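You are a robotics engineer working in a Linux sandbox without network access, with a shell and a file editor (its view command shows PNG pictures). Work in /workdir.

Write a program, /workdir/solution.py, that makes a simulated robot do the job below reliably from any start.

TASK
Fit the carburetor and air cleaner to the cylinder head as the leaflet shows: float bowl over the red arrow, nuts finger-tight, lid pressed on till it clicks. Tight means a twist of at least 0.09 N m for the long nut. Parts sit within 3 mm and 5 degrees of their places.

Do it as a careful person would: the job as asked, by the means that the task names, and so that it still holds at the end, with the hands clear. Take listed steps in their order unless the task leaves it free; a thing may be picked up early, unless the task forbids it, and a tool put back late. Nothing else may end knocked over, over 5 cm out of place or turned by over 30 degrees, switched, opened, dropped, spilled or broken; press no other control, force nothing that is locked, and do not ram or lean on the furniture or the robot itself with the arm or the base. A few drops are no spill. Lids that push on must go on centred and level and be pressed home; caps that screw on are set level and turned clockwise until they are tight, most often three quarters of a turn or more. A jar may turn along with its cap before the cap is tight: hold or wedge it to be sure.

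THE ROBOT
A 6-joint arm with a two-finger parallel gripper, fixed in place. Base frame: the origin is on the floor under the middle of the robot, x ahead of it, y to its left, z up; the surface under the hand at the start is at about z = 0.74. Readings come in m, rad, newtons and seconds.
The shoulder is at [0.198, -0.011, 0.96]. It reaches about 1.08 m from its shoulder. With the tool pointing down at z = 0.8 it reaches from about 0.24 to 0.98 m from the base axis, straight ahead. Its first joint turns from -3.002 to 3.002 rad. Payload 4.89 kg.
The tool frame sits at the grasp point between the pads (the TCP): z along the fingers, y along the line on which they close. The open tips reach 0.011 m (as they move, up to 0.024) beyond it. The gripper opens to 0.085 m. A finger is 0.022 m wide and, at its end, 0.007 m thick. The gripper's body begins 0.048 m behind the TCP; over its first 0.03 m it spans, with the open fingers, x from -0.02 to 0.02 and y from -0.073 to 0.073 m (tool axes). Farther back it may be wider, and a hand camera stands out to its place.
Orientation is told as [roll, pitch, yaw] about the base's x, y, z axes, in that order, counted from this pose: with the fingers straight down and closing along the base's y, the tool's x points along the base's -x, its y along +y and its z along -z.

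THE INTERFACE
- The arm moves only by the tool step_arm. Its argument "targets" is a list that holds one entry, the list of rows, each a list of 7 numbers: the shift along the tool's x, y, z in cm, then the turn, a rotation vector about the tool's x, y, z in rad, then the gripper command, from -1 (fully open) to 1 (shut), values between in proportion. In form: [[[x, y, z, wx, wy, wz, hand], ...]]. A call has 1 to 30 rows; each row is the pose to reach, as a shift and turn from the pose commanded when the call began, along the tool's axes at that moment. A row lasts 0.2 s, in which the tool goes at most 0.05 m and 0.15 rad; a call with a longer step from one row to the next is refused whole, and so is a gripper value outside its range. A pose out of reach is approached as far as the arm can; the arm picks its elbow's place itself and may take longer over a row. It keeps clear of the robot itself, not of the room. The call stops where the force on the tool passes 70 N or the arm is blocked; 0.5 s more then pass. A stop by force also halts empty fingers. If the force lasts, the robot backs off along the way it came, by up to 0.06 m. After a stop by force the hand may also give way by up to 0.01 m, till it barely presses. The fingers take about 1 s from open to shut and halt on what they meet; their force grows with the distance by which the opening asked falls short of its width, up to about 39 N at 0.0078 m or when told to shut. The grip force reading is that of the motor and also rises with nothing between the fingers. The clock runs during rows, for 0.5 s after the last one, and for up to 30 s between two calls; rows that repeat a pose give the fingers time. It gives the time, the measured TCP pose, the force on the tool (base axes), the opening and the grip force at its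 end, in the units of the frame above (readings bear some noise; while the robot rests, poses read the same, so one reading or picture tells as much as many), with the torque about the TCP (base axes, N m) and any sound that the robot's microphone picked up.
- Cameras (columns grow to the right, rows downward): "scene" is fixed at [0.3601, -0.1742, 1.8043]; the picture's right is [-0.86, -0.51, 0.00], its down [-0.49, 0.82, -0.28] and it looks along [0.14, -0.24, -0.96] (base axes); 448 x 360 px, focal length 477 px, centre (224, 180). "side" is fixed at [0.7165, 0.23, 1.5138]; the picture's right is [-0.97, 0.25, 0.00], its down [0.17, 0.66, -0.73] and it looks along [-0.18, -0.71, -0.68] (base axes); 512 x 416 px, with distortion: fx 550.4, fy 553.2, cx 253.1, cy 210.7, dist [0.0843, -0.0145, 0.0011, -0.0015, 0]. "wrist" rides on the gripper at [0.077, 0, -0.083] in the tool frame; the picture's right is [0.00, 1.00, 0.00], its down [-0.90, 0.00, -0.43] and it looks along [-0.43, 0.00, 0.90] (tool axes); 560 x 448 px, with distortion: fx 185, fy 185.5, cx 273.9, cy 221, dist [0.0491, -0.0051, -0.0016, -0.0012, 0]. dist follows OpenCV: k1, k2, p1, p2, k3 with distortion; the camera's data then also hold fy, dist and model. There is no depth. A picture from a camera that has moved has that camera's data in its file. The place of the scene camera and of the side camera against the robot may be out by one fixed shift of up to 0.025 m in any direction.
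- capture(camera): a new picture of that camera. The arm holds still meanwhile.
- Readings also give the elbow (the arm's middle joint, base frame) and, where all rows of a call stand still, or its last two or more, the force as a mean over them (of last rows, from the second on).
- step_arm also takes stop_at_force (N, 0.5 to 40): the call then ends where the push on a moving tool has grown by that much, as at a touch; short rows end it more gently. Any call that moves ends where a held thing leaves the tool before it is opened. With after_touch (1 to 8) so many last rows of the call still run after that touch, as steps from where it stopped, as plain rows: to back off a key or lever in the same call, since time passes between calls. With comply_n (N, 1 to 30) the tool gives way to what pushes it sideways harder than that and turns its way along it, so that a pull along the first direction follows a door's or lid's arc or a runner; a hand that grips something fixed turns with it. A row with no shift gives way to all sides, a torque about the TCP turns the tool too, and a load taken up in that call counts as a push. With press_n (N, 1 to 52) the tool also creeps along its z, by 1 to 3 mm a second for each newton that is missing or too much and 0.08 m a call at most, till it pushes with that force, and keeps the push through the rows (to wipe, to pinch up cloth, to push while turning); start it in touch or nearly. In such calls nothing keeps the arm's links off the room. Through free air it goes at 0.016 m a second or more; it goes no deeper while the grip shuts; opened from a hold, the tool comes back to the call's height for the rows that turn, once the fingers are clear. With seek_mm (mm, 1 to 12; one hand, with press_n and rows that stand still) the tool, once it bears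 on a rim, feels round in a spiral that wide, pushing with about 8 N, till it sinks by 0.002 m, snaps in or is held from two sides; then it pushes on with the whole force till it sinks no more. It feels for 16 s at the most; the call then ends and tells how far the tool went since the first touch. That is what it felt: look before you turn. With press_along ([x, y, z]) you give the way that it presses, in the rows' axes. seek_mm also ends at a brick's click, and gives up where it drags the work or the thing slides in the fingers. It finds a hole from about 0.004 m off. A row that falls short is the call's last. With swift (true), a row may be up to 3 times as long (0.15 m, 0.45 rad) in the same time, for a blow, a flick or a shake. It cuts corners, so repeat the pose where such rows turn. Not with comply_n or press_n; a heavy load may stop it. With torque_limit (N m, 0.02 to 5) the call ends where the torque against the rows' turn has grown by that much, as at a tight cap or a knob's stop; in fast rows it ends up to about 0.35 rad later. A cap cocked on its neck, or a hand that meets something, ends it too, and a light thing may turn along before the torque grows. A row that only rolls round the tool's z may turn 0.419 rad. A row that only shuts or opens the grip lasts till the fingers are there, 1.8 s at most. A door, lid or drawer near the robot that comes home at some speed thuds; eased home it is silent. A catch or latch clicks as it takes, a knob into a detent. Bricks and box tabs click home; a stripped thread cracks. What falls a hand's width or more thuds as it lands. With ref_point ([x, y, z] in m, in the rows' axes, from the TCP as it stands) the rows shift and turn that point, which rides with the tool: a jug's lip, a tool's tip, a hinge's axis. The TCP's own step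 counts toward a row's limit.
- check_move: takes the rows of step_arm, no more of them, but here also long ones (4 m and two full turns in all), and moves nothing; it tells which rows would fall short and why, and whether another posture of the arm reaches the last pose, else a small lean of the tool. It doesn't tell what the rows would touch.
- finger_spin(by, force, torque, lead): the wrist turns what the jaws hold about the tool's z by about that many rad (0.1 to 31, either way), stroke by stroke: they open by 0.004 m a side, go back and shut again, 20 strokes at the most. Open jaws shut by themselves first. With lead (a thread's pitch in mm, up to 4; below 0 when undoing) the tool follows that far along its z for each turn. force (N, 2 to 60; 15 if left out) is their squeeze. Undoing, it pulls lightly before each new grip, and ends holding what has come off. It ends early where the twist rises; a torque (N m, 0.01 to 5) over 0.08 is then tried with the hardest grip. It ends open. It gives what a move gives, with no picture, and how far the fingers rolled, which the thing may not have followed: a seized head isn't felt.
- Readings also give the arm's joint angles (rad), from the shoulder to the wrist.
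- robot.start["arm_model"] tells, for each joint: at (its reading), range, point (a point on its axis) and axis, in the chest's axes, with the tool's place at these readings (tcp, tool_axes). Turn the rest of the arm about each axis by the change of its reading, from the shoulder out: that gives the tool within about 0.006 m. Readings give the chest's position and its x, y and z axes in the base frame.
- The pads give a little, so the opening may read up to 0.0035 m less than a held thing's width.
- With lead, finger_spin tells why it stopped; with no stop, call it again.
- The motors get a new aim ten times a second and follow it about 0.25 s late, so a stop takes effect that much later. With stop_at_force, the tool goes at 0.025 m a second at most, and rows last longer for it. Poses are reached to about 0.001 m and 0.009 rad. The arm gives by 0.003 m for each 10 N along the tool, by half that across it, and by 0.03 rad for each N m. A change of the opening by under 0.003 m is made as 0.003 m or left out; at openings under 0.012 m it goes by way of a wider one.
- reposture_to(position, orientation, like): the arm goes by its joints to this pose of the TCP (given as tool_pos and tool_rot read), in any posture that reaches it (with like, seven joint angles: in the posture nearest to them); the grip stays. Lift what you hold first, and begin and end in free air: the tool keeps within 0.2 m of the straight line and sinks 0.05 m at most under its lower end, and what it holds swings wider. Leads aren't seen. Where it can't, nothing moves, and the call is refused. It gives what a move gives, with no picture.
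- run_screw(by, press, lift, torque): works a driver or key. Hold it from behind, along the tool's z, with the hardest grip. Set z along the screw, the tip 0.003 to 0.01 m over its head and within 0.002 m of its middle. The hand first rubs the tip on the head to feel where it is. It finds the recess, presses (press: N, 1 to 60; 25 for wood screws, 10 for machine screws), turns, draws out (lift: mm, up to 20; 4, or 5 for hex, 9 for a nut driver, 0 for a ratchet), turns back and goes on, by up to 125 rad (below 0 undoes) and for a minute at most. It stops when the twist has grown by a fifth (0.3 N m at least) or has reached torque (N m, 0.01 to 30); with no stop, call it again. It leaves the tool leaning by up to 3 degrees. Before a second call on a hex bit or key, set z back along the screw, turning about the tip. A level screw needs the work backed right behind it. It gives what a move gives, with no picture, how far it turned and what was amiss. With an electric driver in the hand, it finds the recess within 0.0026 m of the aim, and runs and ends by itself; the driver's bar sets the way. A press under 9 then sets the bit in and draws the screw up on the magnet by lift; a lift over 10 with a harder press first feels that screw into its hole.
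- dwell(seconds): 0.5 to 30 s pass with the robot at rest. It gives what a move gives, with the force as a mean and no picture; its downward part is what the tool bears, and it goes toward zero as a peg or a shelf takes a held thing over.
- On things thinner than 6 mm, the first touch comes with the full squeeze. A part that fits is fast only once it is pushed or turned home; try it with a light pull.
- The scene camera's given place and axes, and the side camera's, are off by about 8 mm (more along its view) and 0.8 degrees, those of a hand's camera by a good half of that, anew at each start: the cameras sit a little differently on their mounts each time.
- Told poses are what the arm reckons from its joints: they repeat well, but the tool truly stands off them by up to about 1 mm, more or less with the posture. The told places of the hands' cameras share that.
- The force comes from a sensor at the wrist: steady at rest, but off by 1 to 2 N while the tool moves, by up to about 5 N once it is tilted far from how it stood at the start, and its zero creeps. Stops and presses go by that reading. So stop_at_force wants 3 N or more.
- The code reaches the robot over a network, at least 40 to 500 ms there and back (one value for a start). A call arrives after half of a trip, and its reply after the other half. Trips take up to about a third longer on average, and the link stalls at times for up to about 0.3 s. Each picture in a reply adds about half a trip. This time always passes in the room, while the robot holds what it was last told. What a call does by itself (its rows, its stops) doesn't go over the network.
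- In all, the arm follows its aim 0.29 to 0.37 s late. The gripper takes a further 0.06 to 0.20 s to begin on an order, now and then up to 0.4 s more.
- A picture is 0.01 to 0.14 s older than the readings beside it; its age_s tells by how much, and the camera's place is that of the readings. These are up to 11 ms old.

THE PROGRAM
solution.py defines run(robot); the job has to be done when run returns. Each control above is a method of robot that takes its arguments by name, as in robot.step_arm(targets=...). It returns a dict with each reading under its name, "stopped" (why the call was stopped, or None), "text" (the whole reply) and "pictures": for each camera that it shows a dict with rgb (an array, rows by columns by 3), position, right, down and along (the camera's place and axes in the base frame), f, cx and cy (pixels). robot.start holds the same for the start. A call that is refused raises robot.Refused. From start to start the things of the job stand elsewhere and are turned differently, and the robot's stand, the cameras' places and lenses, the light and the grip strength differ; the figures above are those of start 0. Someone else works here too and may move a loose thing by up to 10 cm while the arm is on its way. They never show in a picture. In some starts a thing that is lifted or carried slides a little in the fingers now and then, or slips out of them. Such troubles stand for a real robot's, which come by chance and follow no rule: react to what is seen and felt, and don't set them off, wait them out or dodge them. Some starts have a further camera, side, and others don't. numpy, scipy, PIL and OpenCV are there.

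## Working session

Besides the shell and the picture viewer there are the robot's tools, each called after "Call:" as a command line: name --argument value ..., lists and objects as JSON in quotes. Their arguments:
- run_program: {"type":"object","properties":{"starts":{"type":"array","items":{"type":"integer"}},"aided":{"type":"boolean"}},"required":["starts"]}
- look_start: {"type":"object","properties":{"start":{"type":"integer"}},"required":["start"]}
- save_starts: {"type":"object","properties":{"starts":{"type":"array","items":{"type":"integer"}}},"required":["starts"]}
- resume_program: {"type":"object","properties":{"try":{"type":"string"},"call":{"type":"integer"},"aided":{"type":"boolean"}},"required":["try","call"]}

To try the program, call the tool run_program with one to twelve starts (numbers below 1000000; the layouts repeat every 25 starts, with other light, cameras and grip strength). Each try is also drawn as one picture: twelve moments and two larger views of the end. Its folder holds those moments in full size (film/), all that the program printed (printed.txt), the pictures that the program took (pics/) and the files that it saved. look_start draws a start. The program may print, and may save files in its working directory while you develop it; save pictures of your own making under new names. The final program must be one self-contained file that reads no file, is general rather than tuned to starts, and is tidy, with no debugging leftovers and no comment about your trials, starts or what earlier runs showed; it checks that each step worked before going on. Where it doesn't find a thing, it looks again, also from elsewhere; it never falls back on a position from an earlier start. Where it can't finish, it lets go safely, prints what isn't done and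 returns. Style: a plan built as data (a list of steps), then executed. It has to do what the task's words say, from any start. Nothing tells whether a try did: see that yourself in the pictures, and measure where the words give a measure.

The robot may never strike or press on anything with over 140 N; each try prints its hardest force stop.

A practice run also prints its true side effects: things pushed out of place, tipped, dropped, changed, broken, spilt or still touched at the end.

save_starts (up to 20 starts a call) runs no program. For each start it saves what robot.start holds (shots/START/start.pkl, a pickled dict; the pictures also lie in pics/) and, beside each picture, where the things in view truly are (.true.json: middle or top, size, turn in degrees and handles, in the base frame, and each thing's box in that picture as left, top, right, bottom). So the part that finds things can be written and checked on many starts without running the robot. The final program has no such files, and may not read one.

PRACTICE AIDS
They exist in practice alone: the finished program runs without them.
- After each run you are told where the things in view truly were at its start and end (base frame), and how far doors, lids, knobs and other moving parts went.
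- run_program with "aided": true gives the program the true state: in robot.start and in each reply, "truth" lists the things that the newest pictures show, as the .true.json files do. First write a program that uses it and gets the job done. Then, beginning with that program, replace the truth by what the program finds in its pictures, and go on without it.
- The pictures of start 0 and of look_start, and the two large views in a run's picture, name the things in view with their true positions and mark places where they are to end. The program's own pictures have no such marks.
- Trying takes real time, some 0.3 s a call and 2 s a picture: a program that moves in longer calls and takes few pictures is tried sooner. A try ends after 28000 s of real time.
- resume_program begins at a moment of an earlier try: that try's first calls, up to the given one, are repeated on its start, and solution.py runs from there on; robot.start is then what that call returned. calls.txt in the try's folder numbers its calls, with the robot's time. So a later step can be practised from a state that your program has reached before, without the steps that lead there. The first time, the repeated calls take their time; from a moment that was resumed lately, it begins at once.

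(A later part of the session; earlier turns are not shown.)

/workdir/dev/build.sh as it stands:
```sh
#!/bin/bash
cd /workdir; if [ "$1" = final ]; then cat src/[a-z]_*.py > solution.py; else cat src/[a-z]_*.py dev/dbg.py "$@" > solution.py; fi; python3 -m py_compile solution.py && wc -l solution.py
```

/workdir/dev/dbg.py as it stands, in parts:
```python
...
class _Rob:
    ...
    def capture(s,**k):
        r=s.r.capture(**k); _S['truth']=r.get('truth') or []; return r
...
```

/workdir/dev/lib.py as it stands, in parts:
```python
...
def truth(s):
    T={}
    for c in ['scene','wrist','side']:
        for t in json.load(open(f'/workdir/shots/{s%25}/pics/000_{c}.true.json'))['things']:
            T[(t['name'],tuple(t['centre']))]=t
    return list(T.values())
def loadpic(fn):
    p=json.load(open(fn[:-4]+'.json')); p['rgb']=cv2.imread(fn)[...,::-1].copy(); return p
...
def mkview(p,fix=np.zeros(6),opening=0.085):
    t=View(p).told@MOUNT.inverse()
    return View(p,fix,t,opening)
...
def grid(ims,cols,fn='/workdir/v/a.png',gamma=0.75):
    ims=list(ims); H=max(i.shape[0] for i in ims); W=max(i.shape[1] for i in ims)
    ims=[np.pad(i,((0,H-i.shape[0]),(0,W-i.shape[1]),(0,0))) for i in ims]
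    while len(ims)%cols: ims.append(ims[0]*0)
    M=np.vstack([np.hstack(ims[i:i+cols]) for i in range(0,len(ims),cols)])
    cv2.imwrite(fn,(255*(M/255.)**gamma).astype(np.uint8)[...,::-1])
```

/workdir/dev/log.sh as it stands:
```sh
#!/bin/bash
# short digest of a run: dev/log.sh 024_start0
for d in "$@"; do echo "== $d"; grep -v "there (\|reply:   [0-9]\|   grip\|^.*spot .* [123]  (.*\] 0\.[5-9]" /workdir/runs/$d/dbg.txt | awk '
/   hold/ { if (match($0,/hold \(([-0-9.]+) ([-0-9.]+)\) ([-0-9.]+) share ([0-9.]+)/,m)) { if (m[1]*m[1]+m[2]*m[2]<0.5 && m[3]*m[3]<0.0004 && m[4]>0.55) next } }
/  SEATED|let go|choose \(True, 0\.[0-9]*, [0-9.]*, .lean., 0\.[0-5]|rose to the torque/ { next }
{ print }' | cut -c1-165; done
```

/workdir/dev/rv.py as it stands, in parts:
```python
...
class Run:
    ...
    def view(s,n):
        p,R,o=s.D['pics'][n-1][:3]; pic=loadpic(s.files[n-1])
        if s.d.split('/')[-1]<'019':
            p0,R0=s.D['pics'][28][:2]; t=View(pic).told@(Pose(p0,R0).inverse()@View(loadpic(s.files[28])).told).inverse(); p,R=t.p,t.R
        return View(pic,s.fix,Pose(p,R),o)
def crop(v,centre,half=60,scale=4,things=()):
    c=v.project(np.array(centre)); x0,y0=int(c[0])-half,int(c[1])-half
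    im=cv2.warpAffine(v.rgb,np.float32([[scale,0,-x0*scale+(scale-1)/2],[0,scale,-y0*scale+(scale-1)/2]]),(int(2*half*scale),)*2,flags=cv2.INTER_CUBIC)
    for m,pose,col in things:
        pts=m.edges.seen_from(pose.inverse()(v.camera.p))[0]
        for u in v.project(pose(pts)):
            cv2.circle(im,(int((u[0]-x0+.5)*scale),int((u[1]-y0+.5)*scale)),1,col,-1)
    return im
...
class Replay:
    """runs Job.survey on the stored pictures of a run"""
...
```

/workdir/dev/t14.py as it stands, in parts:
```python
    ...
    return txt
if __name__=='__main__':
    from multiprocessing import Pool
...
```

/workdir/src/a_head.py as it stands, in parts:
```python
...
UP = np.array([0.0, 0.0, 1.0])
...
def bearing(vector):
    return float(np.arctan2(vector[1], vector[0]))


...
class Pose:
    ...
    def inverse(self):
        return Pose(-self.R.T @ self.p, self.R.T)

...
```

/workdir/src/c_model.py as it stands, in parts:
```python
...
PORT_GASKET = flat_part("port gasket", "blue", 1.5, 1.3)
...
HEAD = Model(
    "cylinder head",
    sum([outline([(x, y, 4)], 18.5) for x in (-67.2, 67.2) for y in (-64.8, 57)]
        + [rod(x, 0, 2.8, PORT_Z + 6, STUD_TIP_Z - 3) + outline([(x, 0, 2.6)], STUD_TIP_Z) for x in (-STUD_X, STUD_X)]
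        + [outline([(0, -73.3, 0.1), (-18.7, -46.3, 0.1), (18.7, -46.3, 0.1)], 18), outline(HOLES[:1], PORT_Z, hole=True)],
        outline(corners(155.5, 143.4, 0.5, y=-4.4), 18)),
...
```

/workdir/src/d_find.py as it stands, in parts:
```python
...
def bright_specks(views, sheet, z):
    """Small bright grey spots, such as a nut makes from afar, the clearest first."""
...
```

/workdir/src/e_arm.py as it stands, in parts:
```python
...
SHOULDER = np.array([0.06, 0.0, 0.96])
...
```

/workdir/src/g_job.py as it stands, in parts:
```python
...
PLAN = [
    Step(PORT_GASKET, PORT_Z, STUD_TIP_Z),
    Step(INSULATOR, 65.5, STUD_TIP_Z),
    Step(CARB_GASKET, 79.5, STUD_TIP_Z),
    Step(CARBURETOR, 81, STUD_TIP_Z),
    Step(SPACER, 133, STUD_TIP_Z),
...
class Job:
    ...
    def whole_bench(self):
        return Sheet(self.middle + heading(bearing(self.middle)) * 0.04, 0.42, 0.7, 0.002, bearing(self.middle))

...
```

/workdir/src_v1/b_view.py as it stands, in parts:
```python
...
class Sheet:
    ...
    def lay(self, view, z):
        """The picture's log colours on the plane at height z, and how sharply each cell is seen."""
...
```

```bash
cd /workdir; sed -i 's/spot .\* \[13\] (/spot .* [123]  (.*\\] 0\\.[5-9]/' dev/log.sh; cat dev/log.sh | head -3 | tail -1; dev/log.sh 033_start6 033_start7 033_start9 033_start10
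```

```text
for d in "$@"; do echo "== $d"; grep -v "there (\|reply:   [0-9]\|   grip\|^.*spot .* [123]  (.*\] 0\.[5-9]" /workdir/runs/$d/dbg.txt | awk '
== 033_start6
[74s p12] SURVEY [-0.824 -0.869  2.188 -7.51  14.752 -4.345] 0.7399 (714.8 348.9 739.9) rv(0.002 0.000 -1.571) 0.70 11 missing []
[272s p39]   choose (False, 2.71, 0.0588, 'lean', 0.79)
[296s p42]   free place (844.4 233.1 739.9) rv(0.000 0.000 2.950)
[310s p42]     reply: stopped in row 3: touch as was asked; the co   (116.0 129.8 0.7) [0.1, -0.2, 0.9] 0.0588
[374s p49]     reply: stopped in row 10: touch as was asked; the c   (-0.5 -0.6 133.2) [0.0, 0.3, -1.7] 0.0588
[432s p57]    hold (0.2 0.0) -0.006 share 0.53 0.53 n=194 TRUE (0.7 -1.3 2.9) tilt 1
[870s p82]   choose (False, 2.02, 0.0182, 'lean', 0.0)
[894s p85]   free place (843.4 288.1 740.4) rv(0.000 0.000 -0.899)
[1393s p103]    hold (-0.4 6.0) -0.018 share 0.27 0.68 n=136 TRUE (-0.3 0.8 15.5) tilt 1
[1407s p104]    hold (-0.3 5.9) -0.017 share 0.78 0.78 n=136 TRUE (-0.3 0.7 15.3) tilt 1
[1447s p111]    hold (0.1 1.0) -0.004 share 0.81 0.81 n=108 TRUE (1.0 0.2 4.0) tilt 0
[1454s p112]    hold (0.0 1.2) -0.005 share 0.76 0.76 n=108 TRUE (1.1 -0.7 4.1) tilt 0
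[1466s p113]    hold (-0.0 1.2) -0.003 share 0.82 0.82 n=108 TRUE (1.1 -0.6 4.2) tilt 0
[1495s p117]    NOT THERE (879.2 70.7 739.5) rv(0.000 -0.000 1.769) 0.08 TRUE (874.0 167.0 761.0) yaw -80 tilt 0
[1495s p117] !! TROUBLE take it is no longer where it was seen
[1495s p117]   recover air cleaner lid  (877.9 71.9 823.6)
[1578s p126]     reply: stopped in row 4: touch as was asked; the co   (714.8 348.3 948.4) [0.2, 0.1, 1.1] 0.03
[1580s p126]     reply:  snap  (714.7 348.8 946.7) [-2.4, -0.2, 20.9] 0.0316
[1582s p126]     reply: stopped in row 4: the held thing left the to   (714.5 348.8 971.4) [-0.1, 0.0, -0.8] 0.03
== 033_start7
[77s p12] SURVEY [ 2.79  -4.091  5.547 -4.133 -2.528  1.586] 0.7399 (681.8 -400.5 739.6) rv(-0.000 -0.000 -2.355) 0.70 11 missing []
[122s p18]     reply: stopped in row 3: touch as was asked; the co   (0.3 -0.4 149.5) [0.2, -0.1, 0.0] 0.0609
[126s p18]     reply: stopped in row 4: touch as was asked; the co   (-1.2 0.2 149.0) [0.5, -0.2, 0.4] 0.0609
[130s p18]     reply: stopped in row 5: touch as was asked; the co   (1.0 -0.2 148.9) [0.1, -0.2, 0.3] 0.0609
[134s p18]     reply: stopped in row 5: touch as was asked; the co   (-0.8 0.6 148.7) [0.0, 0.5, 0.2] 0.0609
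[139s p18]     reply: stopped in row 5: touch as was asked; the co   (0.3 0.2 148.6) [-0.2, 0.3, 0.4] 0.0609
[143s p18]     reply: stopped in row 5: touch as was asked; the co   (0.5 -0.4 148.0) [0.0, -0.4, 0.2] 0.0609
[147s p18]     reply: stopped in row 4: touch as was asked; the co   (0.3 0.6 148.5) [0.2, -0.2, 0.7] 0.0609
[151s p18]     reply: stopped in row 5: touch as was asked; the co   (-0.5 -0.3 148.0) [-0.3, -0.3, 0.2] 0.0609
[155s p18]     reply: stopped in row 5: touch as was asked; the co   (0.6 -1.0 147.2) [0.0, 0.1, 0.3] 0.0605
[159s p18]     reply: stopped in row 3: touch as was asked; the co   (0.2 0.7 148.5) [-0.4, 0.2, 0.3] 0.0605
[164s p18]     reply: stopped in row 5: touch as was asked; the co   (0.7 -0.4 148.0) [-0.2, -0.2, -0.1] 0.0605
[168s p18]     reply: stopped in row 4: touch as was asked; the co   (-0.8 0.5 147.3) [0.2, 0.2, 0.1] 0.0605
[172s p18]     reply: stopped in row 5: touch as was asked; the co   (0.3 0.6 146.8) [0.6, -0.2, 0.1] 0.0605
[176s p18]     reply: stopped in row 5: touch as was asked; the co   (-0.5 -0.9 146.0) [-0.2, -0.4, 0.4] 0.0605
[204s p23]   NOT SEATED port gasket (-0.0 -0.0 0.3) rv(0.000 0.000 2.355) 0.41 TRUE (672.0 -393.0 805.0) yaw -100 tilt 0
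[216s p26] spot port gasket 3 FALLEN (671.1 -393.8 803.4) [-0 1 80] 0.77 w19.9 /6.0 3s TRUE (672.0 -393.0 805.0) yaw -100 tilt 0
[236s p29] spot port gasket 3 FALLEN (671.0 -393.8 804.2) [2 1 81] 0.69 w17.9 /4.5 2s TRUE (672.0 -393.0 805.0) yaw -100 tilt 0
[275s p34]    hold (0.1 -0.1) -0.005 share 0.54 0.54 n=160 TRUE (-1.2 0.7 0.4) tilt 0
[288s p34]     reply: stopped in row 10: the held thing left the t   (-2.2 0.2 133.5) [-0.1, 0.3, -0.2] 0.0577
[288s p34] !! TROUBLE set_on it slipped in the fingers
[288s p34]   recover port gasket held (685.9 -401.6 888.8)
[321s p39]   NOT SEATED port gasket (-0.0 -0.0 0.3) rv(0.000 0.000 2.355) 0.40 TRUE (683.0 -396.0 880.0) yaw 39 tilt 31
[334s p42] spot port gasket 3 FALLEN (553.7 -541.4 802.1) [1 2 9] 0.19 w4.9 /4.2 3s TRUE (683.0 -396.0 880.0) yaw 39 tilt 31
[364s p45] spot port gasket 3 FALLEN (526.4 -614.5 742.5) [4 -0 167] 0.21 w5.5 /2.6 2s TRUE (683.0 -396.0 880.0) yaw 39 tilt 31
[383s p51] spot port gasket 6 FALLEN (576.1 -954.8 744.8) [2 12 69] 0.35 w12.9 /11.4 18s TRUE (683.0 -396.0 880.0) yaw 39 tilt 31
[409s p54] spot port gasket 3 FALLEN (572.0 -964.8 746.1) [13 17 86] 0.33 w8.4 /7.5 2s TRUE (683.0 -396.0 880.0) yaw 39 tilt 31
[409s p54] !! TROUBLE grasp_for it cannot be reached
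[409s p54]   recover port gasket  (540.0 -886.6 879.8)
[415s p57] spot port gasket 3 FALLEN (568.3 -945.6 753.9) [11 7 74] 0.29 w7.6 /6.7 2s TRUE (683.0 -396.0 880.0) yaw 39 tilt 31
[420s p60] spot port gasket 3 FALLEN (578.1 -983.9 749.7) [21 -1 87] 0.32 w8.3 /5.7 1s TRUE (683.0 -396.0 880.0) yaw 39 tilt 31
[420s p60] !! TROUBLE grasp_for it cannot be reached
[420s p60]   recover port gasket  (549.6 -910.5 846.6)
[425s p60] !! TROUBLE carry_out the port gasket could not be fitted
== 033_start9
[72s p12] SURVEY [-1.569 -0.118  1.733  0.694 -1.361  2.546] 0.7401 (648.3 -292.8 739.5) rv(0.002 -0.003 -2.357) 0.83 11 missing []
[249s p35]     reply: stopped in row 10: touch as was asked; the c   (-0.3 0.1 134.8) [-0.7, 0.3, 0.7] 0.0611
[253s p35]     reply: stopped in row 4: touch as was asked; the co   (0.4 0.0 134.7) [-0.4, -0.1, 0.4] 0.0611
[257s p35]     reply: stopped in row 5: touch as was asked; the co   (0.3 0.1 134.3) [0.0, 0.2, 0.6] 0.0611
[261s p35]     reply: stopped in row 5: touch as was asked; the co   (0.3 0.1 134.4) [0.2, 0.1, 0.0] 0.0611
[265s p35]     reply: stopped in row 4: touch as was asked; the co   (-0.6 0.4 134.1) [-0.9, 0.0, 0.0] 0.0611
[269s p35]     reply: stopped in row 5: touch as was asked; the co   (-0.4 0.4 134.1) [-0.2, 0.1, 0.6] 0.0611
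[273s p35]     reply: stopped in row 4: touch as was asked; the co   (0.7 0.2 134.0) [-0.4, 0.0, 0.9] 0.0611
[468s p60]     reply: stopped in row 3: touch as was asked; the co   (-0.8 0.2 150.4) [-0.7, 0.4, 0.5] 0.0601
[572s p71]     reply: stopped in row 2: touch as was asked; the co   (-21.6 -0.2 148.0) [-1.6, 2.7, 0.8] 0.014
[799s p78] spot long nut 3  (25.1 -581.5 739.5) [0 0 44] 0.30 w6.5 /6.3 3s TRUE (580.0 -723.0 747.0) yaw 159 tilt 93
[824s p80] !! TROUBLE take the fingers missed it
[824s p80]   recover long nut  (18.7 -588.7 767.2)
[844s p81]    short: at (69.6 -589.3 859.8) rv(0.896 2.732 0.059) goal (92.6 -590.4 860.0) rv(0.179 2.736 -0.036) gap (0.022996263315228277, 0.518294112968361) q [-1
[844s p81]     would fall short: row 1 (row 1: the arm would meet the robot's body; short by 0.023 m and 0.506 rad; no clear posture reaches the last pose from here;
[844s p81] !! TROUBLE travel the arm fell short of a pose
[848s p81]    short: at (69.6 -589.3 859.8) rv(0.896 2.732 0.059) goal (-9.6 -581.9 860.0) rv(3.142 0.017 0.000) gap (0.07954677487996008, 2.502586313304441) q [-1.8
[848s p81]     would fall short: row 1 (row 1: the arm would meet the robot's body; short by 0.08 m and 2.496 rad; no clear posture reaches the last pose from here; 
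[848s p81] !! TROUBLE travel the arm fell short of a pose
[872s p88] !! TROUBLE travel there is no clear way for the arm
[899s p91] spot long nut 3 FALLEN (1108.5 29.8 729.8) [38 -0 131] 0.38 w8.4 /7.7 4s TRUE (662.0 -278.0 890.0) yaw 81 tilt 0
[899s p91] !! TROUBLE grasp_for it cannot be reached
[899s p91]   recover long nut  (1079.7 8.1 830.5)
[913s p94] spot long nut 3 FALLEN (1051.7 144.9 744.0) [-20 -10 -64] 0.59 w13.1 /12.6 6s TRUE (662.0 -278.0 890.0) yaw 81 tilt 0
[929s p97] spot long nut 3 FALLEN (1045.9 132.7 748.6) [37 85 91] 0.36 w8.2 /7.6 4s TRUE (662.0 -278.0 890.0) yaw 81 tilt 0
[929s p97]   choose (False, 4.44, 0.014, 'lean', 0.7) RESCUE (-19.7 0.0 1.3) slope -0.05
[948s p98]     reply: stopped in row 3: touch as was asked; the co   (1046.9 132.3 776.3) [-0.3, 0.8, -0.8] 0.0296
[950s p98] !! TROUBLE take it is no longer where it was seen
[950s p98]   recover long nut  (1048.9 131.4 812.8)
[974s p101] spot long nut 3 FALLEN (1050.4 140.7 740.8) [3 3 83] 0.50 w11.1 /11.0 5s TRUE (662.0 -278.0 890.0) yaw 81 tilt 0
[985s p104] spot long nut 3 FALLEN (1044.3 129.8 759.2) [-35 78 51] 0.40 w8.8 /6.9 4s TRUE (662.0 -278.0 890.0) yaw 81 tilt 0
[985s p104] !! TROUBLE grasp_for it cannot be reached
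[985s p104]   recover long nut  (1082.1 145.4 830.1)
[991s p104] !! TROUBLE carry_out the long nut could not be fitted
== 033_start10
[76s p12] SURVEY [ 1.014  4.346  0.399 -4.651  2.489 -1.346] 0.7396 (718.1 -293.5 738.5) rv(0.002 -0.001 -2.355) 0.82 11 missing []
[266s p35]     reply: stopped in row 10: touch as was asked; the c   (0.2 0.4 134.5) [0.1, 0.4, 0.4] 0.0612
[540s p65] spot long nut 3  (489.0 -438.6 739.1) [0 -0 -178] 0.49 w10.8 /10.0 3s TRUE (488.0 -438.0 747.0) yaw 2 tilt 93
[1144s p92]     reply: stopped in row 2: touch as was asked; the co   (1.0 0.7 149.4) [0.4, 0.9, 0.3] 0.0444
[1204s p101]    hold (-0.0 1.0) -0.001 share 0.86 0.86 n=121 TRUE (-0.5 0.8 5.7) tilt 0
[1215s p102]    hold (-0.0 1.0) -0.002 share 0.85 0.85 n=121 TRUE (0.6 0.1 4.8) tilt 0
[1226s p103]    hold (-0.1 0.8) -0.001 share 0.89 0.89 n=121 TRUE (0.8 0.0 4.9) tilt 0
[1325s p114]     reply: stopped in row 4: touch as was asked; the co   (718.6 -294.4 948.5) [0.0, 0.6, 0.9] 0.03
[1331s p114]     reply:  snap  (718.6 -294.0 946.8) [-4.3, 5.2, 35.1] 0.0281
[1333s p114]     reply: stopped in row 5: the held thing left the to   (718.4 -294.6 968.5) [0.3, 0.8, -0.1] 0.03
```

```bash
cd /workdir && sed -n 1,16p runs/033_start7/dbg.txt | cut -c1-170; echo; sed -n 1,14p runs/029_start7/dbg.txt | cut -c1-170; grep -h "SURVEY" runs/029_start[678]/dbg.txt runs/03[23]_start*/dbg.txt | cut -c1-150; cat > dev/t13.py <<'E'
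exec(open('/workdir/dev/rv.py').read())
r=Run('/workdir/runs/033_start7'); ims=[]
for n in (10,11,12):
    v=r.view(n); ims.append(crop(v,r.head(UP*.12),75,2.6,[(HEAD,r.head,(0,255,0))]))
for n in (16,17,18):
    v=r.view(n); h=r.D['holds'].get(n); th=[(PORT_GASKET,v.tool@Pose(h[1],h[2]),(0,255,0))] if h else []
    ims.append(crop(v,v.tool(UP*.015),75,2.6,th+[(HEAD,r.head,(255,0,0))]*(n==18)))
grid(ims,3)
E
python3 dev/t13.py
```

```text
[77s p12] SURVEY [ 2.79  -4.091  5.547 -4.133 -2.528  1.586] 0.7399 (681.8 -400.5 739.6) rv(-0.000 -0.000 -2.355) 0.70 11 missing []
[82s p13] spot port gasket 1  (804.7 -191.0 754.2) [-0 -0 21] 0.95 w14.2  1s TRUE (805.0 -190.0 755.0) yaw -159 tilt 0
[82s p13]   choose (True, 0.02, 0.0614, 'lean', 0.0)
[89s p14]    there (804.7 -190.8 754.3) rv(0.000 -0.000 0.365) 0.93 
[96s p15]    there (804.6 -190.7 754.2) rv(0.000 -0.000 0.368) 0.76 
[99s p15]    grip 0.0574 -> 0.0612 17.6 [0.2, -0.1, 0.3]
[102s p17]    hold (-0.0 0.0) -0.002 share 0.75 0.75 n=199 TRUE (0.5 0.4 1.2) tilt 0
[109s p18]    hold (0.0 0.1) 0.002 share 0.76 0.76 n=199 TRUE (0.1 -0.3 1.0) tilt 0
[122s p18]     reply: stopped in row 3: touch as was asked; the co   (0.3 -0.4 149.5) [0.2, -0.1, 0.0] 0.0609
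[126s p18]     reply: stopped in row 4: touch as was asked; the co   (-1.2 0.2 149.0) [0.5, -0.2, 0.4] 0.0609
[130s p18]     reply: stopped in row 5: touch as was asked; the co   (1.0 -0.2 148.9) [0.1, -0.2, 0.3] 0.0609
[134s p18]     reply: stopped in row 5: touch as was asked; the co   (-0.8 0.6 148.7) [0.0, 0.5, 0.2] 0.0609
[139s p18]     reply: stopped in row 5: touch as was asked; the co   (0.3 0.2 148.6) [-0.2, 0.3, 0.4] 0.0609
[143s p18]     reply: stopped in row 5: touch as was asked; the co   (0.5 -0.4 148.0) [0.0, -0.4, 0.2] 0.0609
[147s p18]     reply: stopped in row 4: touch as was asked; the co   (0.3 0.6 148.5) [0.2, -0.2, 0.7] 0.0609
[151s p18]     reply: stopped in row 5: touch as was asked; the co   (-0.5 -0.3 148.0) [-0.3, -0.3, 0.2] 0.0609

[77s p12] SURVEY [ 2.703 -3.83   5.241 -4.221 -2.252  1.282] 0.7401 (682.0 -400.6 740.2) rv(0.001 0.000 -2.354) 0.73 11 missing []
[81s p13] spot port gasket 1 (805.0 -190.9 754.3) rv(-0.000 -0.000 0.364) 0.93 TRUE (805.0 -190.0 755.0) yaw -159 tilt 0
[81s p13]   choose (True, 0.02, 0.0614, 'lean', 0.0)
[89s p14]    there (804.6 -190.9 754.2) rv(0.000 -0.000 0.362) 0.89 
[96s p15]    there (805.0 -191.1 754.1) rv(0.000 -0.000 0.361) 0.72 
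[98s p15]    grip 0.0574 -> 0.0612 17.4 [0.1, 0.3, 0.0]
[101s p17]    hold (0.1 0.2) 0.005 share 0.76 0.76 n=164 TRUE (0.6 0.9 0.5) tilt 0
[108s p18]    hold (-0.1 0.3) 0.018 share 0.74 0.74 n=164 TRUE (0.8 0.3 1.4) tilt 1
[128s p18]    grip 0.0724 -> 0.0731 0.0 [-0.2, 0.1, 0.3]
[128s p18]   let go (-0.0 0.4 107.6) rv(-0.007 0.003 3.141) base None
[139s p20]   SEATED port gasket (0.1 -0.2 64.1) rv(-0.012 0.046 3.135) 0.70 TRUE (682.0 -400.0 805.0) yaw -135 tilt 0
[145s p21] spot insulator block 1 (1053.0 -261.8 739.8) rv(0.000 0.000 -0.939) 0.52 TRUE (1043.0 -268.0 747.0) yaw 126 tilt 0
[145s p21]   choose (True, 0.92, 0.0338, 'lean', 0.52)
[148s p22]    there (1053.0 -262.2 739.6) rv(-0.000 0.000 -0.941) 0.47 
[75s p12] SURVEY [-0.861 -0.851  2.241 -7.368 14.786 -4.336] 0.7399 (714.8 348.9 739.8) rv(0.002 0.000 -1.571) 0.70 11 missing []
[77s p12] SURVEY [ 2.703 -3.83   5.241 -4.221 -2.252  1.282] 0.7401 (682.0 -400.6 740.2) rv(0.001 0.000 -2.354) 0.73 11 missing []
[76s p12] SURVEY [-1.245  0.035 -8.391 -9.762 10.916  4.845] 0.7405 (615.2 350.4 740.1) rv(0.001 0.001 -1.571) 0.80 11 missing []
[75s p12] SURVEY [-1.261 -0.014 -8.45  -9.801 11.034  4.86 ] 0.7405 (615.2 350.4 740.1) rv(0.000 0.001 -1.570) 0.79 11 missing []
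[76s p12] SURVEY [ 1.014  4.346  0.399 -4.651  2.489 -1.346] 0.7396 (718.1 -293.5 738.5) rv(0.002 -0.001 -2.355) 0.82 11 missing []
[74s p12] SURVEY [-0.824 -0.869  2.188 -7.51  14.752 -4.345] 0.7399 (714.8 348.9 739.9) rv(0.002 0.000 -1.571) 0.70 11 missing []
[77s p12] SURVEY [ 2.79  -4.091  5.547 -4.133 -2.528  1.586] 0.7399 (681.8 -400.5 739.6) rv(-0.000 -0.000 -2.355) 0.70 11 missing []
[72s p12] SURVEY [-1.569 -0.118  1.733  0.694 -1.361  2.546] 0.7401 (648.3 -292.8 739.5) rv(0.002 -0.003 -2.357) 0.83 11 missing []
```

View /workdir/v/a.png

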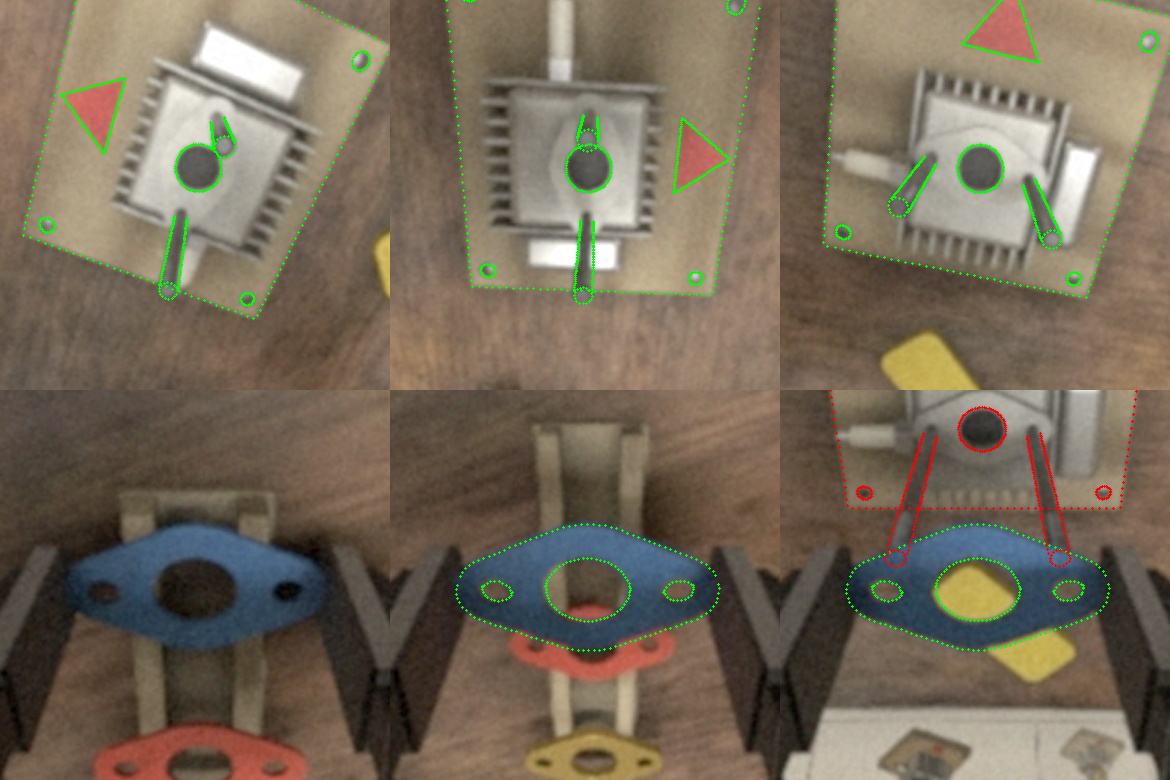

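```bash
cd /workdir && sed -n 50,72p runs/033_start7/calls.txt | cut -c1-200; cat dev/e11.py | head -20; ls runs/033_start7 runs/033_start7/film | head -30
```

```text
50 115.7 s step_arm
51 116.9 s step_arm
52 118.1 s step_arm
53 119.3 s step_arm
54 120.2 s step_arm
55 121.6 s step_arm
56 123.2 s step_arm
57 124.2 s step_arm
58 125.7 s step_arm
59 127.3 s step_arm
60 128.3 s step_arm
61 130.0 s step_arm
62 131.6 s step_arm
63 132.6 s step_arm
64 134.2 s step_arm
65 135.8 s step_arm
66 136.8 s step_arm
67 138.6 s step_arm
68 140.2 s step_arm
69 141.1 s step_arm
70 142.8 s step_arm
71 144.5 s step_arm
72 145.4 s step_arm
def run(robot):
    h=Hand(robot); aim=h.pose
    def go(poses,tag,**kw):
        nonlocal aim
        rows=[[*map(float,100*(aim.inverse()@p).p),*map(float,turn_of((aim.inverse()@p).R)),-1.0] for p in poses]
        h.note(robot.step_arm(targets=[rows],**kw)); aim=poses[-1]
        print(f'{tag:10s}',np.round((h.pose.p-aim.p)*1000,1),np.round(turn_of(h.pose.R@aim.R.T)*1000,0))
    for x,y,yaw in ((0.57,0.4,0.0),(0.75,0.1,1.5),(0.6,-0.3,-1.0)):
        g=Pose(np.array([x,y,0.99]),tool_axes(yaw))
        go(way(aim,g,0.045)[:28],'big')
        up=lambda *zs:[g.shifted(UP*z*MM) for z in zs]
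        go(up(5,2.5,0,0),'settle'); go(up(5,2.5,0,0),'settle'); go(up(2,4,6,4,2,0),'settle6'); go(up(0,0,0),'still')
        go(up(*-np.arange(1,6)),'1mm',stop_at_force=4); go(up(*-np.arange(6,11)),'1mm',stop_at_force=4); go(up(*-np.arange(11,14,.5)),'.5mm',stop_at_force=4)
        g=g.shifted([0.0006,0,0]); go(up(-15,-17),'side .6'); go(up(-19,-21),'2mm')
        g=Pose(g.p,turn([0.006,0,0])@g.R); go(up(-23,-25),'rot 6'); go(up(-27,-29),'2mm'); go(up(-31,-33),'2mm'); go(up(-33,-33,-33,-33,-33),'still')
runs/033_start7:
calls.txt
dbg.pkl
dbg.txt
film
film.png
pics
printed.txt
solution.py

runs/033_start7/film:
00_0s.png
01_19s.png
02_72s.png
03_99s.png
04_120s.png
05_143s.png
06_168s.png
07_204s.png
08_244s.png
09_308s.png
10_362s.png
11_425s.png
```

```bash
cd /workdir && cat > dev/e13.py <<'E'
def run(robot):
    print(robot.start['text'][:600])
    for c in ('wrist','side','scene'):
        try:
            r=robot.capture(camera=c); print(c,[t for t in r.get('truth') or [] if t['name']=='port gasket'])
        except Exception as e: print(c,e)
E
dev/build.sh dev/e13.py
```

```text
1755 solution.py
```

Call:
resume_program --try "033_start7" --call 55 --aided true

```text
start 7: the program ran to its end; ended at 122 s after 3 calls; force stops 0; side effects: ca port gasket is still touched; picture: runs/034_start7/film.png
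truly, at the start (base frame, m): port gasket middle [0.805, -0.19, 0.755], turned -159.0 degrees; insulator block middle [1.043, -0.268, 0.747], turned 126.0 degrees; carburetor gasket middle [0.829, -0.251, 0.755], turned -159.0 degrees; carburetor middle [0.964, -0.406, 0.766], turned 44.0 degrees; spacer plate middle [0.852, -0.311, 0.756], turned -159.0 degrees; air cleaner base middle [0.527, -0.613, 0.746], turned 167.0 degrees; pleated filter middle [0.381, -0.722, 0.754], turned 94.0 degrees; foam pad middle [0.809, -0.509, 0.744], turned -1.0 degrees; long nut middle [0.486, -0.709, 0.747], turned 151.0 degrees; long nut middle [0.502, -0.889, 0.747], turned 92.0 degrees; air cleaner lid middle [0.464, -0.386, 0.761], turned 111.0 degrees; gasket stand middle [0.829, -0.25, 0.747], turned -159.0 degrees
truly, at the end (base frame, m): port gasket middle [0.682, -0.4, 0.894], turned -129.0 degrees; insulator block middle [1.043, -0.268, 0.747], turned 126.0 degrees; carburetor gasket middle [0.829, -0.251, 0.755], turned -159.0 degrees; carburetor middle [0.964, -0.406, 0.766], turned 44.0 degrees; spacer plate middle [0.852, -0.311, 0.756], turned -159.0 degrees; air cleaner base middle [0.527, -0.613, 0.746], turned 167.0 degrees; pleated filter middle [0.381, -0.722, 0.754], turned 94.0 degrees; foam pad middle [0.809, -0.509, 0.744], turned -1.0 degrees; long nut middle [0.486, -0.709, 0.747], turned 151.0 degrees; long nut middle [0.502, -0.889, 0.747], turned 92.0 degrees; air cleaner lid middle [0.464, -0.386, 0.761], turned 111.0 degrees; gasket stand middle [0.829, -0.25, 0.747], turned -159.0 degrees; carburetor leaflet middle [0.869, -0.705, 0.873], turned -135.0 degrees
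time_s: 121.6
tool_pos: [0.6816, -0.4, 0.9027]
tool_rot: [0.0, 0.002, -0.783]
contact_force: [0.2, -0.1, 0.0]
ft_torque: [0.01, 0.04, 0.01]
grip_width: 0.0609
finger_force: 17.0
joint angles: [-0.754, 0.67, 0.0, 1.288, 1.957, 1.571, 0.03]
elbow: [0.2571, -0.1759, 1.293]
joints allow a turn about the tool's z of: [2.967, -2.967]
chest position: [-0.0, -0.0, 0.96]
chest axes: [[1.0, 0.0, 0.0], [0.0, 1.0, 0.0], [0.0, 0.0, 1.0]]
stopped in row 3: the force on the tool changed by as much as was asked; the commanded pose now lies on the row's line, as far along as the tool got
wrist [{'name': 'port gasket', 'centre': [0.682, -0.4, 0.894], 'size': [0.061, 0.035, 0.002], 'yaw': -129.0, 'tilt': 5, 'foot_top_z': [0.891, 0.896]}]
side [{'name': 'port gasket', 'centre': [0.682, -0.4, 0.894], 'size': [0.061, 0.035, 0.002], 'yaw': -129.0, 'tilt': 5, 'foot_top_z': [0.891, 0.896]}]
scene [{'name': 'port gasket', 'centre': [0.682, -0.4, 0.894], 'size': [0.061, 0.035, 0.002], 'yaw': -129.0, 'tilt': 5, 'foot_top_z': [0.891, 0.896]}]
```

```bash
cd /workdir && ls runs/034_start7/pics | tail; cat > dev/t13.py <<'E'
exec(open('/workdir/dev/rv.py').read())
r=Run('/workdir/runs/033_start7')
for n in (15,16,17,18): print(n,[(t['centre'],t['yaw'],t['tilt']) for t in r.D['pics'][n-1][3] if t['name']=='port gasket'], r.D['holds'].get(n) and np.degrees((r.view(n).tool@Pose(*r.D['holds'][n][1:])).yaw))
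f=sorted(glob.glob('/workdir/runs/034_start7/pics/*_wrist.png'))[-1]; v=mkview(loadpic(f),r.fix,.061); h=r.D['holds'][18]; ims=[]
ims=[crop(v,v.tool(UP*.015),60,4.5,[(PORT_GASKET,v.tool@Pose(h[1],h[2]),(0,255,0))]),crop(r.view(18),r.view(18).tool(UP*.015),60,4.5)]
grid(ims,2)
E
python3 dev/t13.py
```

```text
070_wrist.json
070_wrist.png
071_side.json
071_side.png
072_scene.json
072_scene.png
15 [([0.805, -0.19, 0.755], -159.0, 0)] None
16 [([0.805, -0.19, 0.755], -159.0, 0)] None
17 [([0.805, -0.19, 0.8], -159.0, 0)] 20.959309718715087
18 [([0.682, -0.4, 0.905], -135.0, 0)] 45.12250281092335
```

View /workdir/v/a.png

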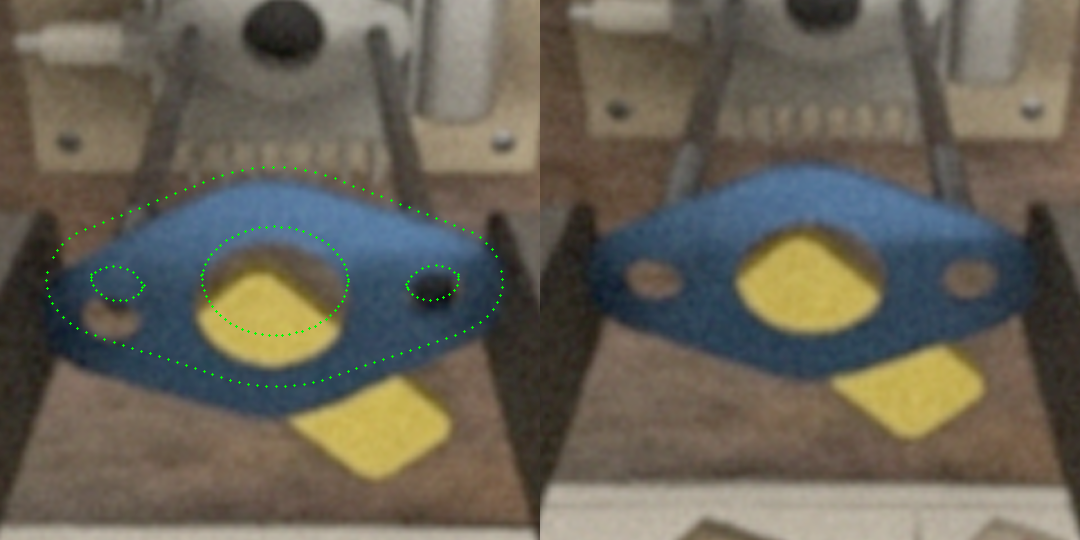

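```bash
cd /workdir && cat > dev/t16.py <<'E'
exec(open('/workdir/dev/rv.py').read())
def laid(vs,sheet,z):
    L=[sheet.lay(v,z) for v in vs]; w=sum(s**2 for _,s in L)
    return (np.exp(sum(c*(s**2)[...,None] for c,s in L)/(w[...,None]+1e-6))-12).clip(0,255).astype(np.uint8)
if __name__=='__main__':
    d=sys.argv[1]; k=int(d.split('start')[1]); r=Run('/workdir/runs/'+d); j=Replay(r,k); vs=[r.view(n) for n in range(1,10)]
    sheet=j.whole_bench(); im=cv2.resize(laid(vs,sheet,r.z+.009),None,fx=1.6,fy=1.6,interpolation=cv2.INTER_CUBIC)
    px=lambda p: tuple(int(x) for x in (sheet.frame.inverse()(p)[:2]/sheet.step+sheet.half+.5)*1.6)
    for i,s in enumerate(bright_specks(vs,sheet,r.z+.009)): cv2.circle(im,px(s),12,(255,0,0),1); cv2.putText(im,str(i),np.add(px(s),12),0,.5,(255,255,0))
    for t in truth(k):
        if t['name']=='long nut': cv2.circle(im,px(np.array(t['centre'])),16,(0,255,0),1)
    grid([np.rot90(im).copy()],1)
E
python3 dev/t16.py 033_start9
```

```text
(no output)
```

View /workdir/v/a.png

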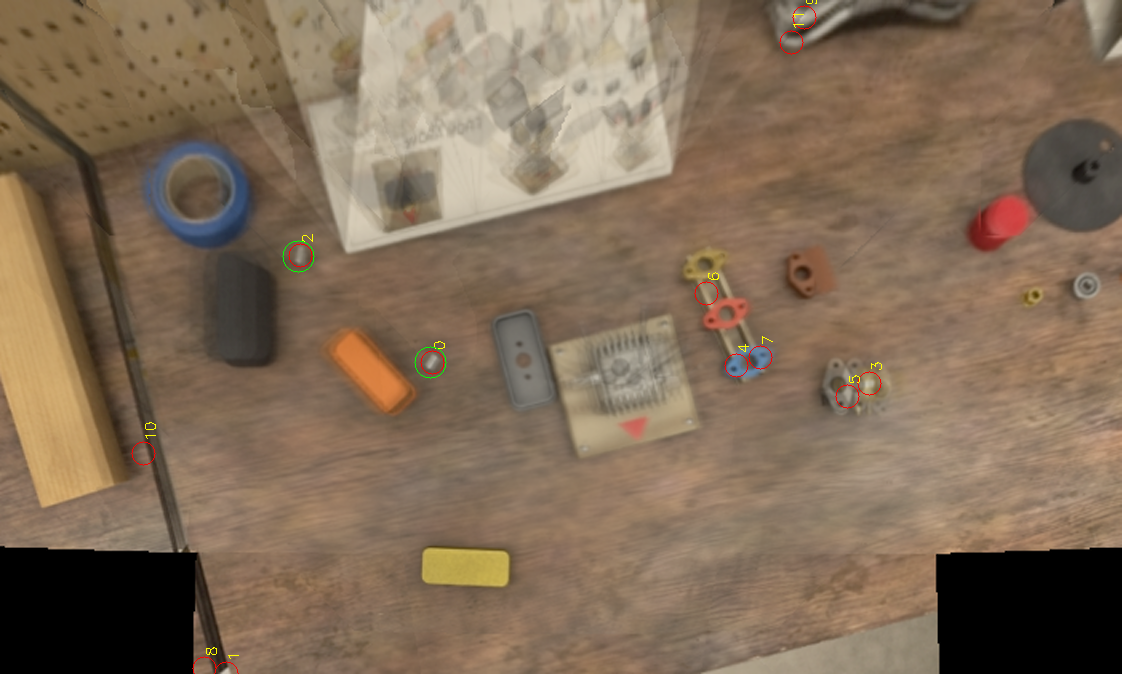

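```bash
cd /workdir && grep "short: at" runs/033_start9/dbg.txt | cut -c150-330; grep -h "spot long nut 3" runs/03[23]_start*/dbg.txt | cut -c1-130; python3 - <<'E'
exec(open('/workdir/dev/lib.py').read())
H=pickle.load(open('/workdir/dev/heads.pkl','rb'))
o=[];b=[]
for k in range(25):
    T=truth(k); names={s.model.name for s in PLAN}
    P=[np.array(t['centre'][:2]) for t in T if t['name'] in names and t['name']!='long nut']+[np.array(H[k][0][:2])]
    hull=cv2.convexHull(np.float32(P))
    for t in T:
        c=np.array(t['centre'][:2])
        if t['name']=='long nut': o.append((round(np.linalg.norm(c-H[k][0][:2]),2),round(-cv2.pointPolygonTest(hull,tuple(c),True),2)))
        if t['name'] in names: b.append(bearing(c-SHOULDER[:2]))
print(sorted(x[0] for x in o)[-8:],sorted(x[1] for x in o)[-8:],min(b),max(b))
print(sorted({t['name'] for k in range(25) for t in truth(k)}))
E
sed -n '/    def set_on/,/    def on_stack/p' src/g_job.py
```

```text
112968361) q [-1.897, 0.405, 0.0, 1.868, 2.227, 1.306, -1.269] post (-1.9082972681222088, -1.794801111759884) 0.48426455737703494
3304441) q [-1.897, 0.405, 0.0, 1.868, 2.227, 1.306, -1.269] post (-1.9205235669060086, 1.2101348605384965) 0.49151831529820983
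[775s p94] spot long nut 3  (639.1 218.5 740.7) [-0 0 98] 0.33 w7.3 /6.3 1s TRUE (643.0 218.0 747.0) yaw 94 tilt 93
[811s p98] spot long nut 3  (640.1 216.9 740.6) [-0 -0 -75] 0.33 w7.2 /6.6 1s TRUE (643.0 218.0 747.0) yaw 94 tilt 93
[849s p102] spot long nut 3  (639.1 216.7 740.7) [-0 -0 97] 0.33 w7.2 /6.0 1s TRUE (643.0 218.0 747.0) yaw 94 tilt 93
[1020s p119] spot long nut 3 FALLEN (503.6 441.2 739.3) [1 4 53] 0.63 w14.1 /13.2 6s TRUE (504.0 441.0 747.0) yaw -126 tilt 93
[1049s p122] spot long nut 3 FALLEN (503.9 441.2 740.0) [-1 -2 -126] 0.55 w12.0 /10.3 1s TRUE (504.0 441.0 747.0) yaw -126 tilt 93
[1325s p134] spot long nut 3  (840.7 -18.9 739.7) [-0 0 161] 0.54 w11.7 /9.9 1s TRUE (841.0 -19.0 747.0) yaw -21 tilt 93
[540s p65] spot long nut 3  (489.0 -438.6 739.1) [0 -0 -178] 0.49 w10.8 /10.0 3s TRUE (488.0 -438.0 747.0) yaw 2 tilt 93
[857s p77] spot long nut 3  (554.0 -613.3 740.0) [-0 0 79] 0.55 w12.0 /10.3 4s TRUE (554.0 -613.0 747.0) yaw -100 tilt 93
[555s p70] spot long nut 3  (730.5 -31.0 740.1) [-0 -0 68] 0.52 w11.5 /8.7 3s TRUE (731.0 -30.0 747.0) yaw -112 tilt 93
[870s p82] spot long nut 3  (831.5 364.8 739.8) [0 -0 40] 0.51 w11.4 /9.8 4s TRUE (832.0 366.0 747.0) yaw -140 tilt 93
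[939s p88] spot long nut 3  (843.4 288.3 739.7) [0 0 -51] 0.52 w11.5 /9.0 4s TRUE (844.0 289.0 747.0) yaw 129 tilt 93
[526s p66] spot long nut 3  (550.6 -513.4 739.8) [0 -0 180] 0.62 w13.7 /10.7 3s TRUE (550.0 -514.0 747.0) yaw 0 tilt 93
[799s p78] spot long nut 3  (25.1 -581.5 739.5) [0 0 44] 0.30 w6.5 /6.3 3s TRUE (580.0 -723.0 747.0) yaw 159 tilt 93
[899s p91] spot long nut 3 FALLEN (1108.5 29.8 729.8) [38 -0 131] 0.38 w8.4 /7.7 4s TRUE (662.0 -278.0 890.0) yaw 81 tilt 0
[913s p94] spot long nut 3 FALLEN (1051.7 144.9 744.0) [-20 -10 -64] 0.59 w13.1 /12.6 6s TRUE (662.0 -278.0 890.0) yaw 81 tilt 0
[929s p97] spot long nut 3 FALLEN (1045.9 132.7 748.6) [37 85 91] 0.36 w8.2 /7.6 4s TRUE (662.0 -278.0 890.0) yaw 81 tilt 0
[974s p101] spot long nut 3 FALLEN (1050.4 140.7 740.8) [3 3 83] 0.50 w11.1 /11.0 5s TRUE (662.0 -278.0 890.0) yaw 81 tilt 0
[985s p104] spot long nut 3 FALLEN (1044.3 129.8 759.2) [-35 78 51] 0.40 w8.8 /6.9 4s TRUE (662.0 -278.0 890.0) yaw 81 tilt 0
[np.float64(0.43), np.float64(0.44), np.float64(0.45), np.float64(0.45), np.float64(0.49), np.float64(0.5), np.float64(0.52), np.float64(0.55)] [0.1, 0.11, 0.12, 0.16, 0.17, 0.2, 0.2, 0.29] -1.3834683265854588 1.2547250472919453
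['air cleaner base', 'air cleaner lid', 'axle nut', 'carburetor', 'carburetor gasket', 'carburetor leaflet', 'foam pad', 'gasket stand', 'hub cap', 'insulator block', 'long nut', 'pleated filter', 'port gasket', 'spacer plate']
    def set_on(self, step):
        """Brings the held part over its place, feels it onto its guides, lowers it and lets go."""
        hand = self.hand
        choice = self.best_goal(step, self.hold.pose, self.hold.grasp.opening)
        if choice is None:
            raise Trouble("it sits badly in the fingers")
        goal = choice[1]

        def tool_at(z, aside=0.0):
            return goal.shifted(UP * MM * (z - step.seat) + aside) @ self.hold.pose.inverse()

        self.travel(tool_at(self.clear_height(step)))
        for aside in FEELING @ self.head.R.T:
            if self.room_to_set(step, goal, self.measure_hold(), self.hold.grasp.opening, self.blocks(step)) < -0.002:
                raise Trouble("it sits badly in the fingers")
            above = tool_at(step.entry + 8, aside)
            hand.move(above.shifted(UP * max(0, hand.aim.p[2] - above.p[2])))
            touched = hand.move(above, 0.002, touch=4) or hand.creep(tool_at(step.entry - 3, aside))
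            if not touched or hand.pose.p[2] < tool_at(step.entry - 2).p[2]:
                break
            hand.move(tool_at(self.clear_height(step), aside), 0.005)
        else:
            raise Trouble("it does not go on")
        self.lower(step, goal.shifted(aside))
        self.let_go()
        hand.rise(max(0.03, self.head.p[2] + MM * (self.clear_height(step) + 30) - hand.pose.p[2]))

    def lower(self, step, goal):
        """Slides the held part down its guides, and eases it sideways where it catches."""
        hand = self.hand
        for aside in 0.6 * FEELING @ self.head.R.T:
            end = self.release_pose(step, goal.shifted(aside), self.hold.pose)
            height = hand.aim.p[2] - end.p[2]
            hand.move(end.shifted(UP * height), 0.002, touch=8)
            if height < 0.006 or not hand.move(end.shifted(UP * 0.004), 0.002, touch=5):
                hand.creep(end)
            held = self.measure_hold() if step.on_base else self.hold.pose      # a long part tips on the lip unfelt
            if hand.pose.p[2] < self.release_pose(step, goal, held).p[2] + 0.002:
                return
            hand.rise(0.003)

    def on_stack(self, step):
```

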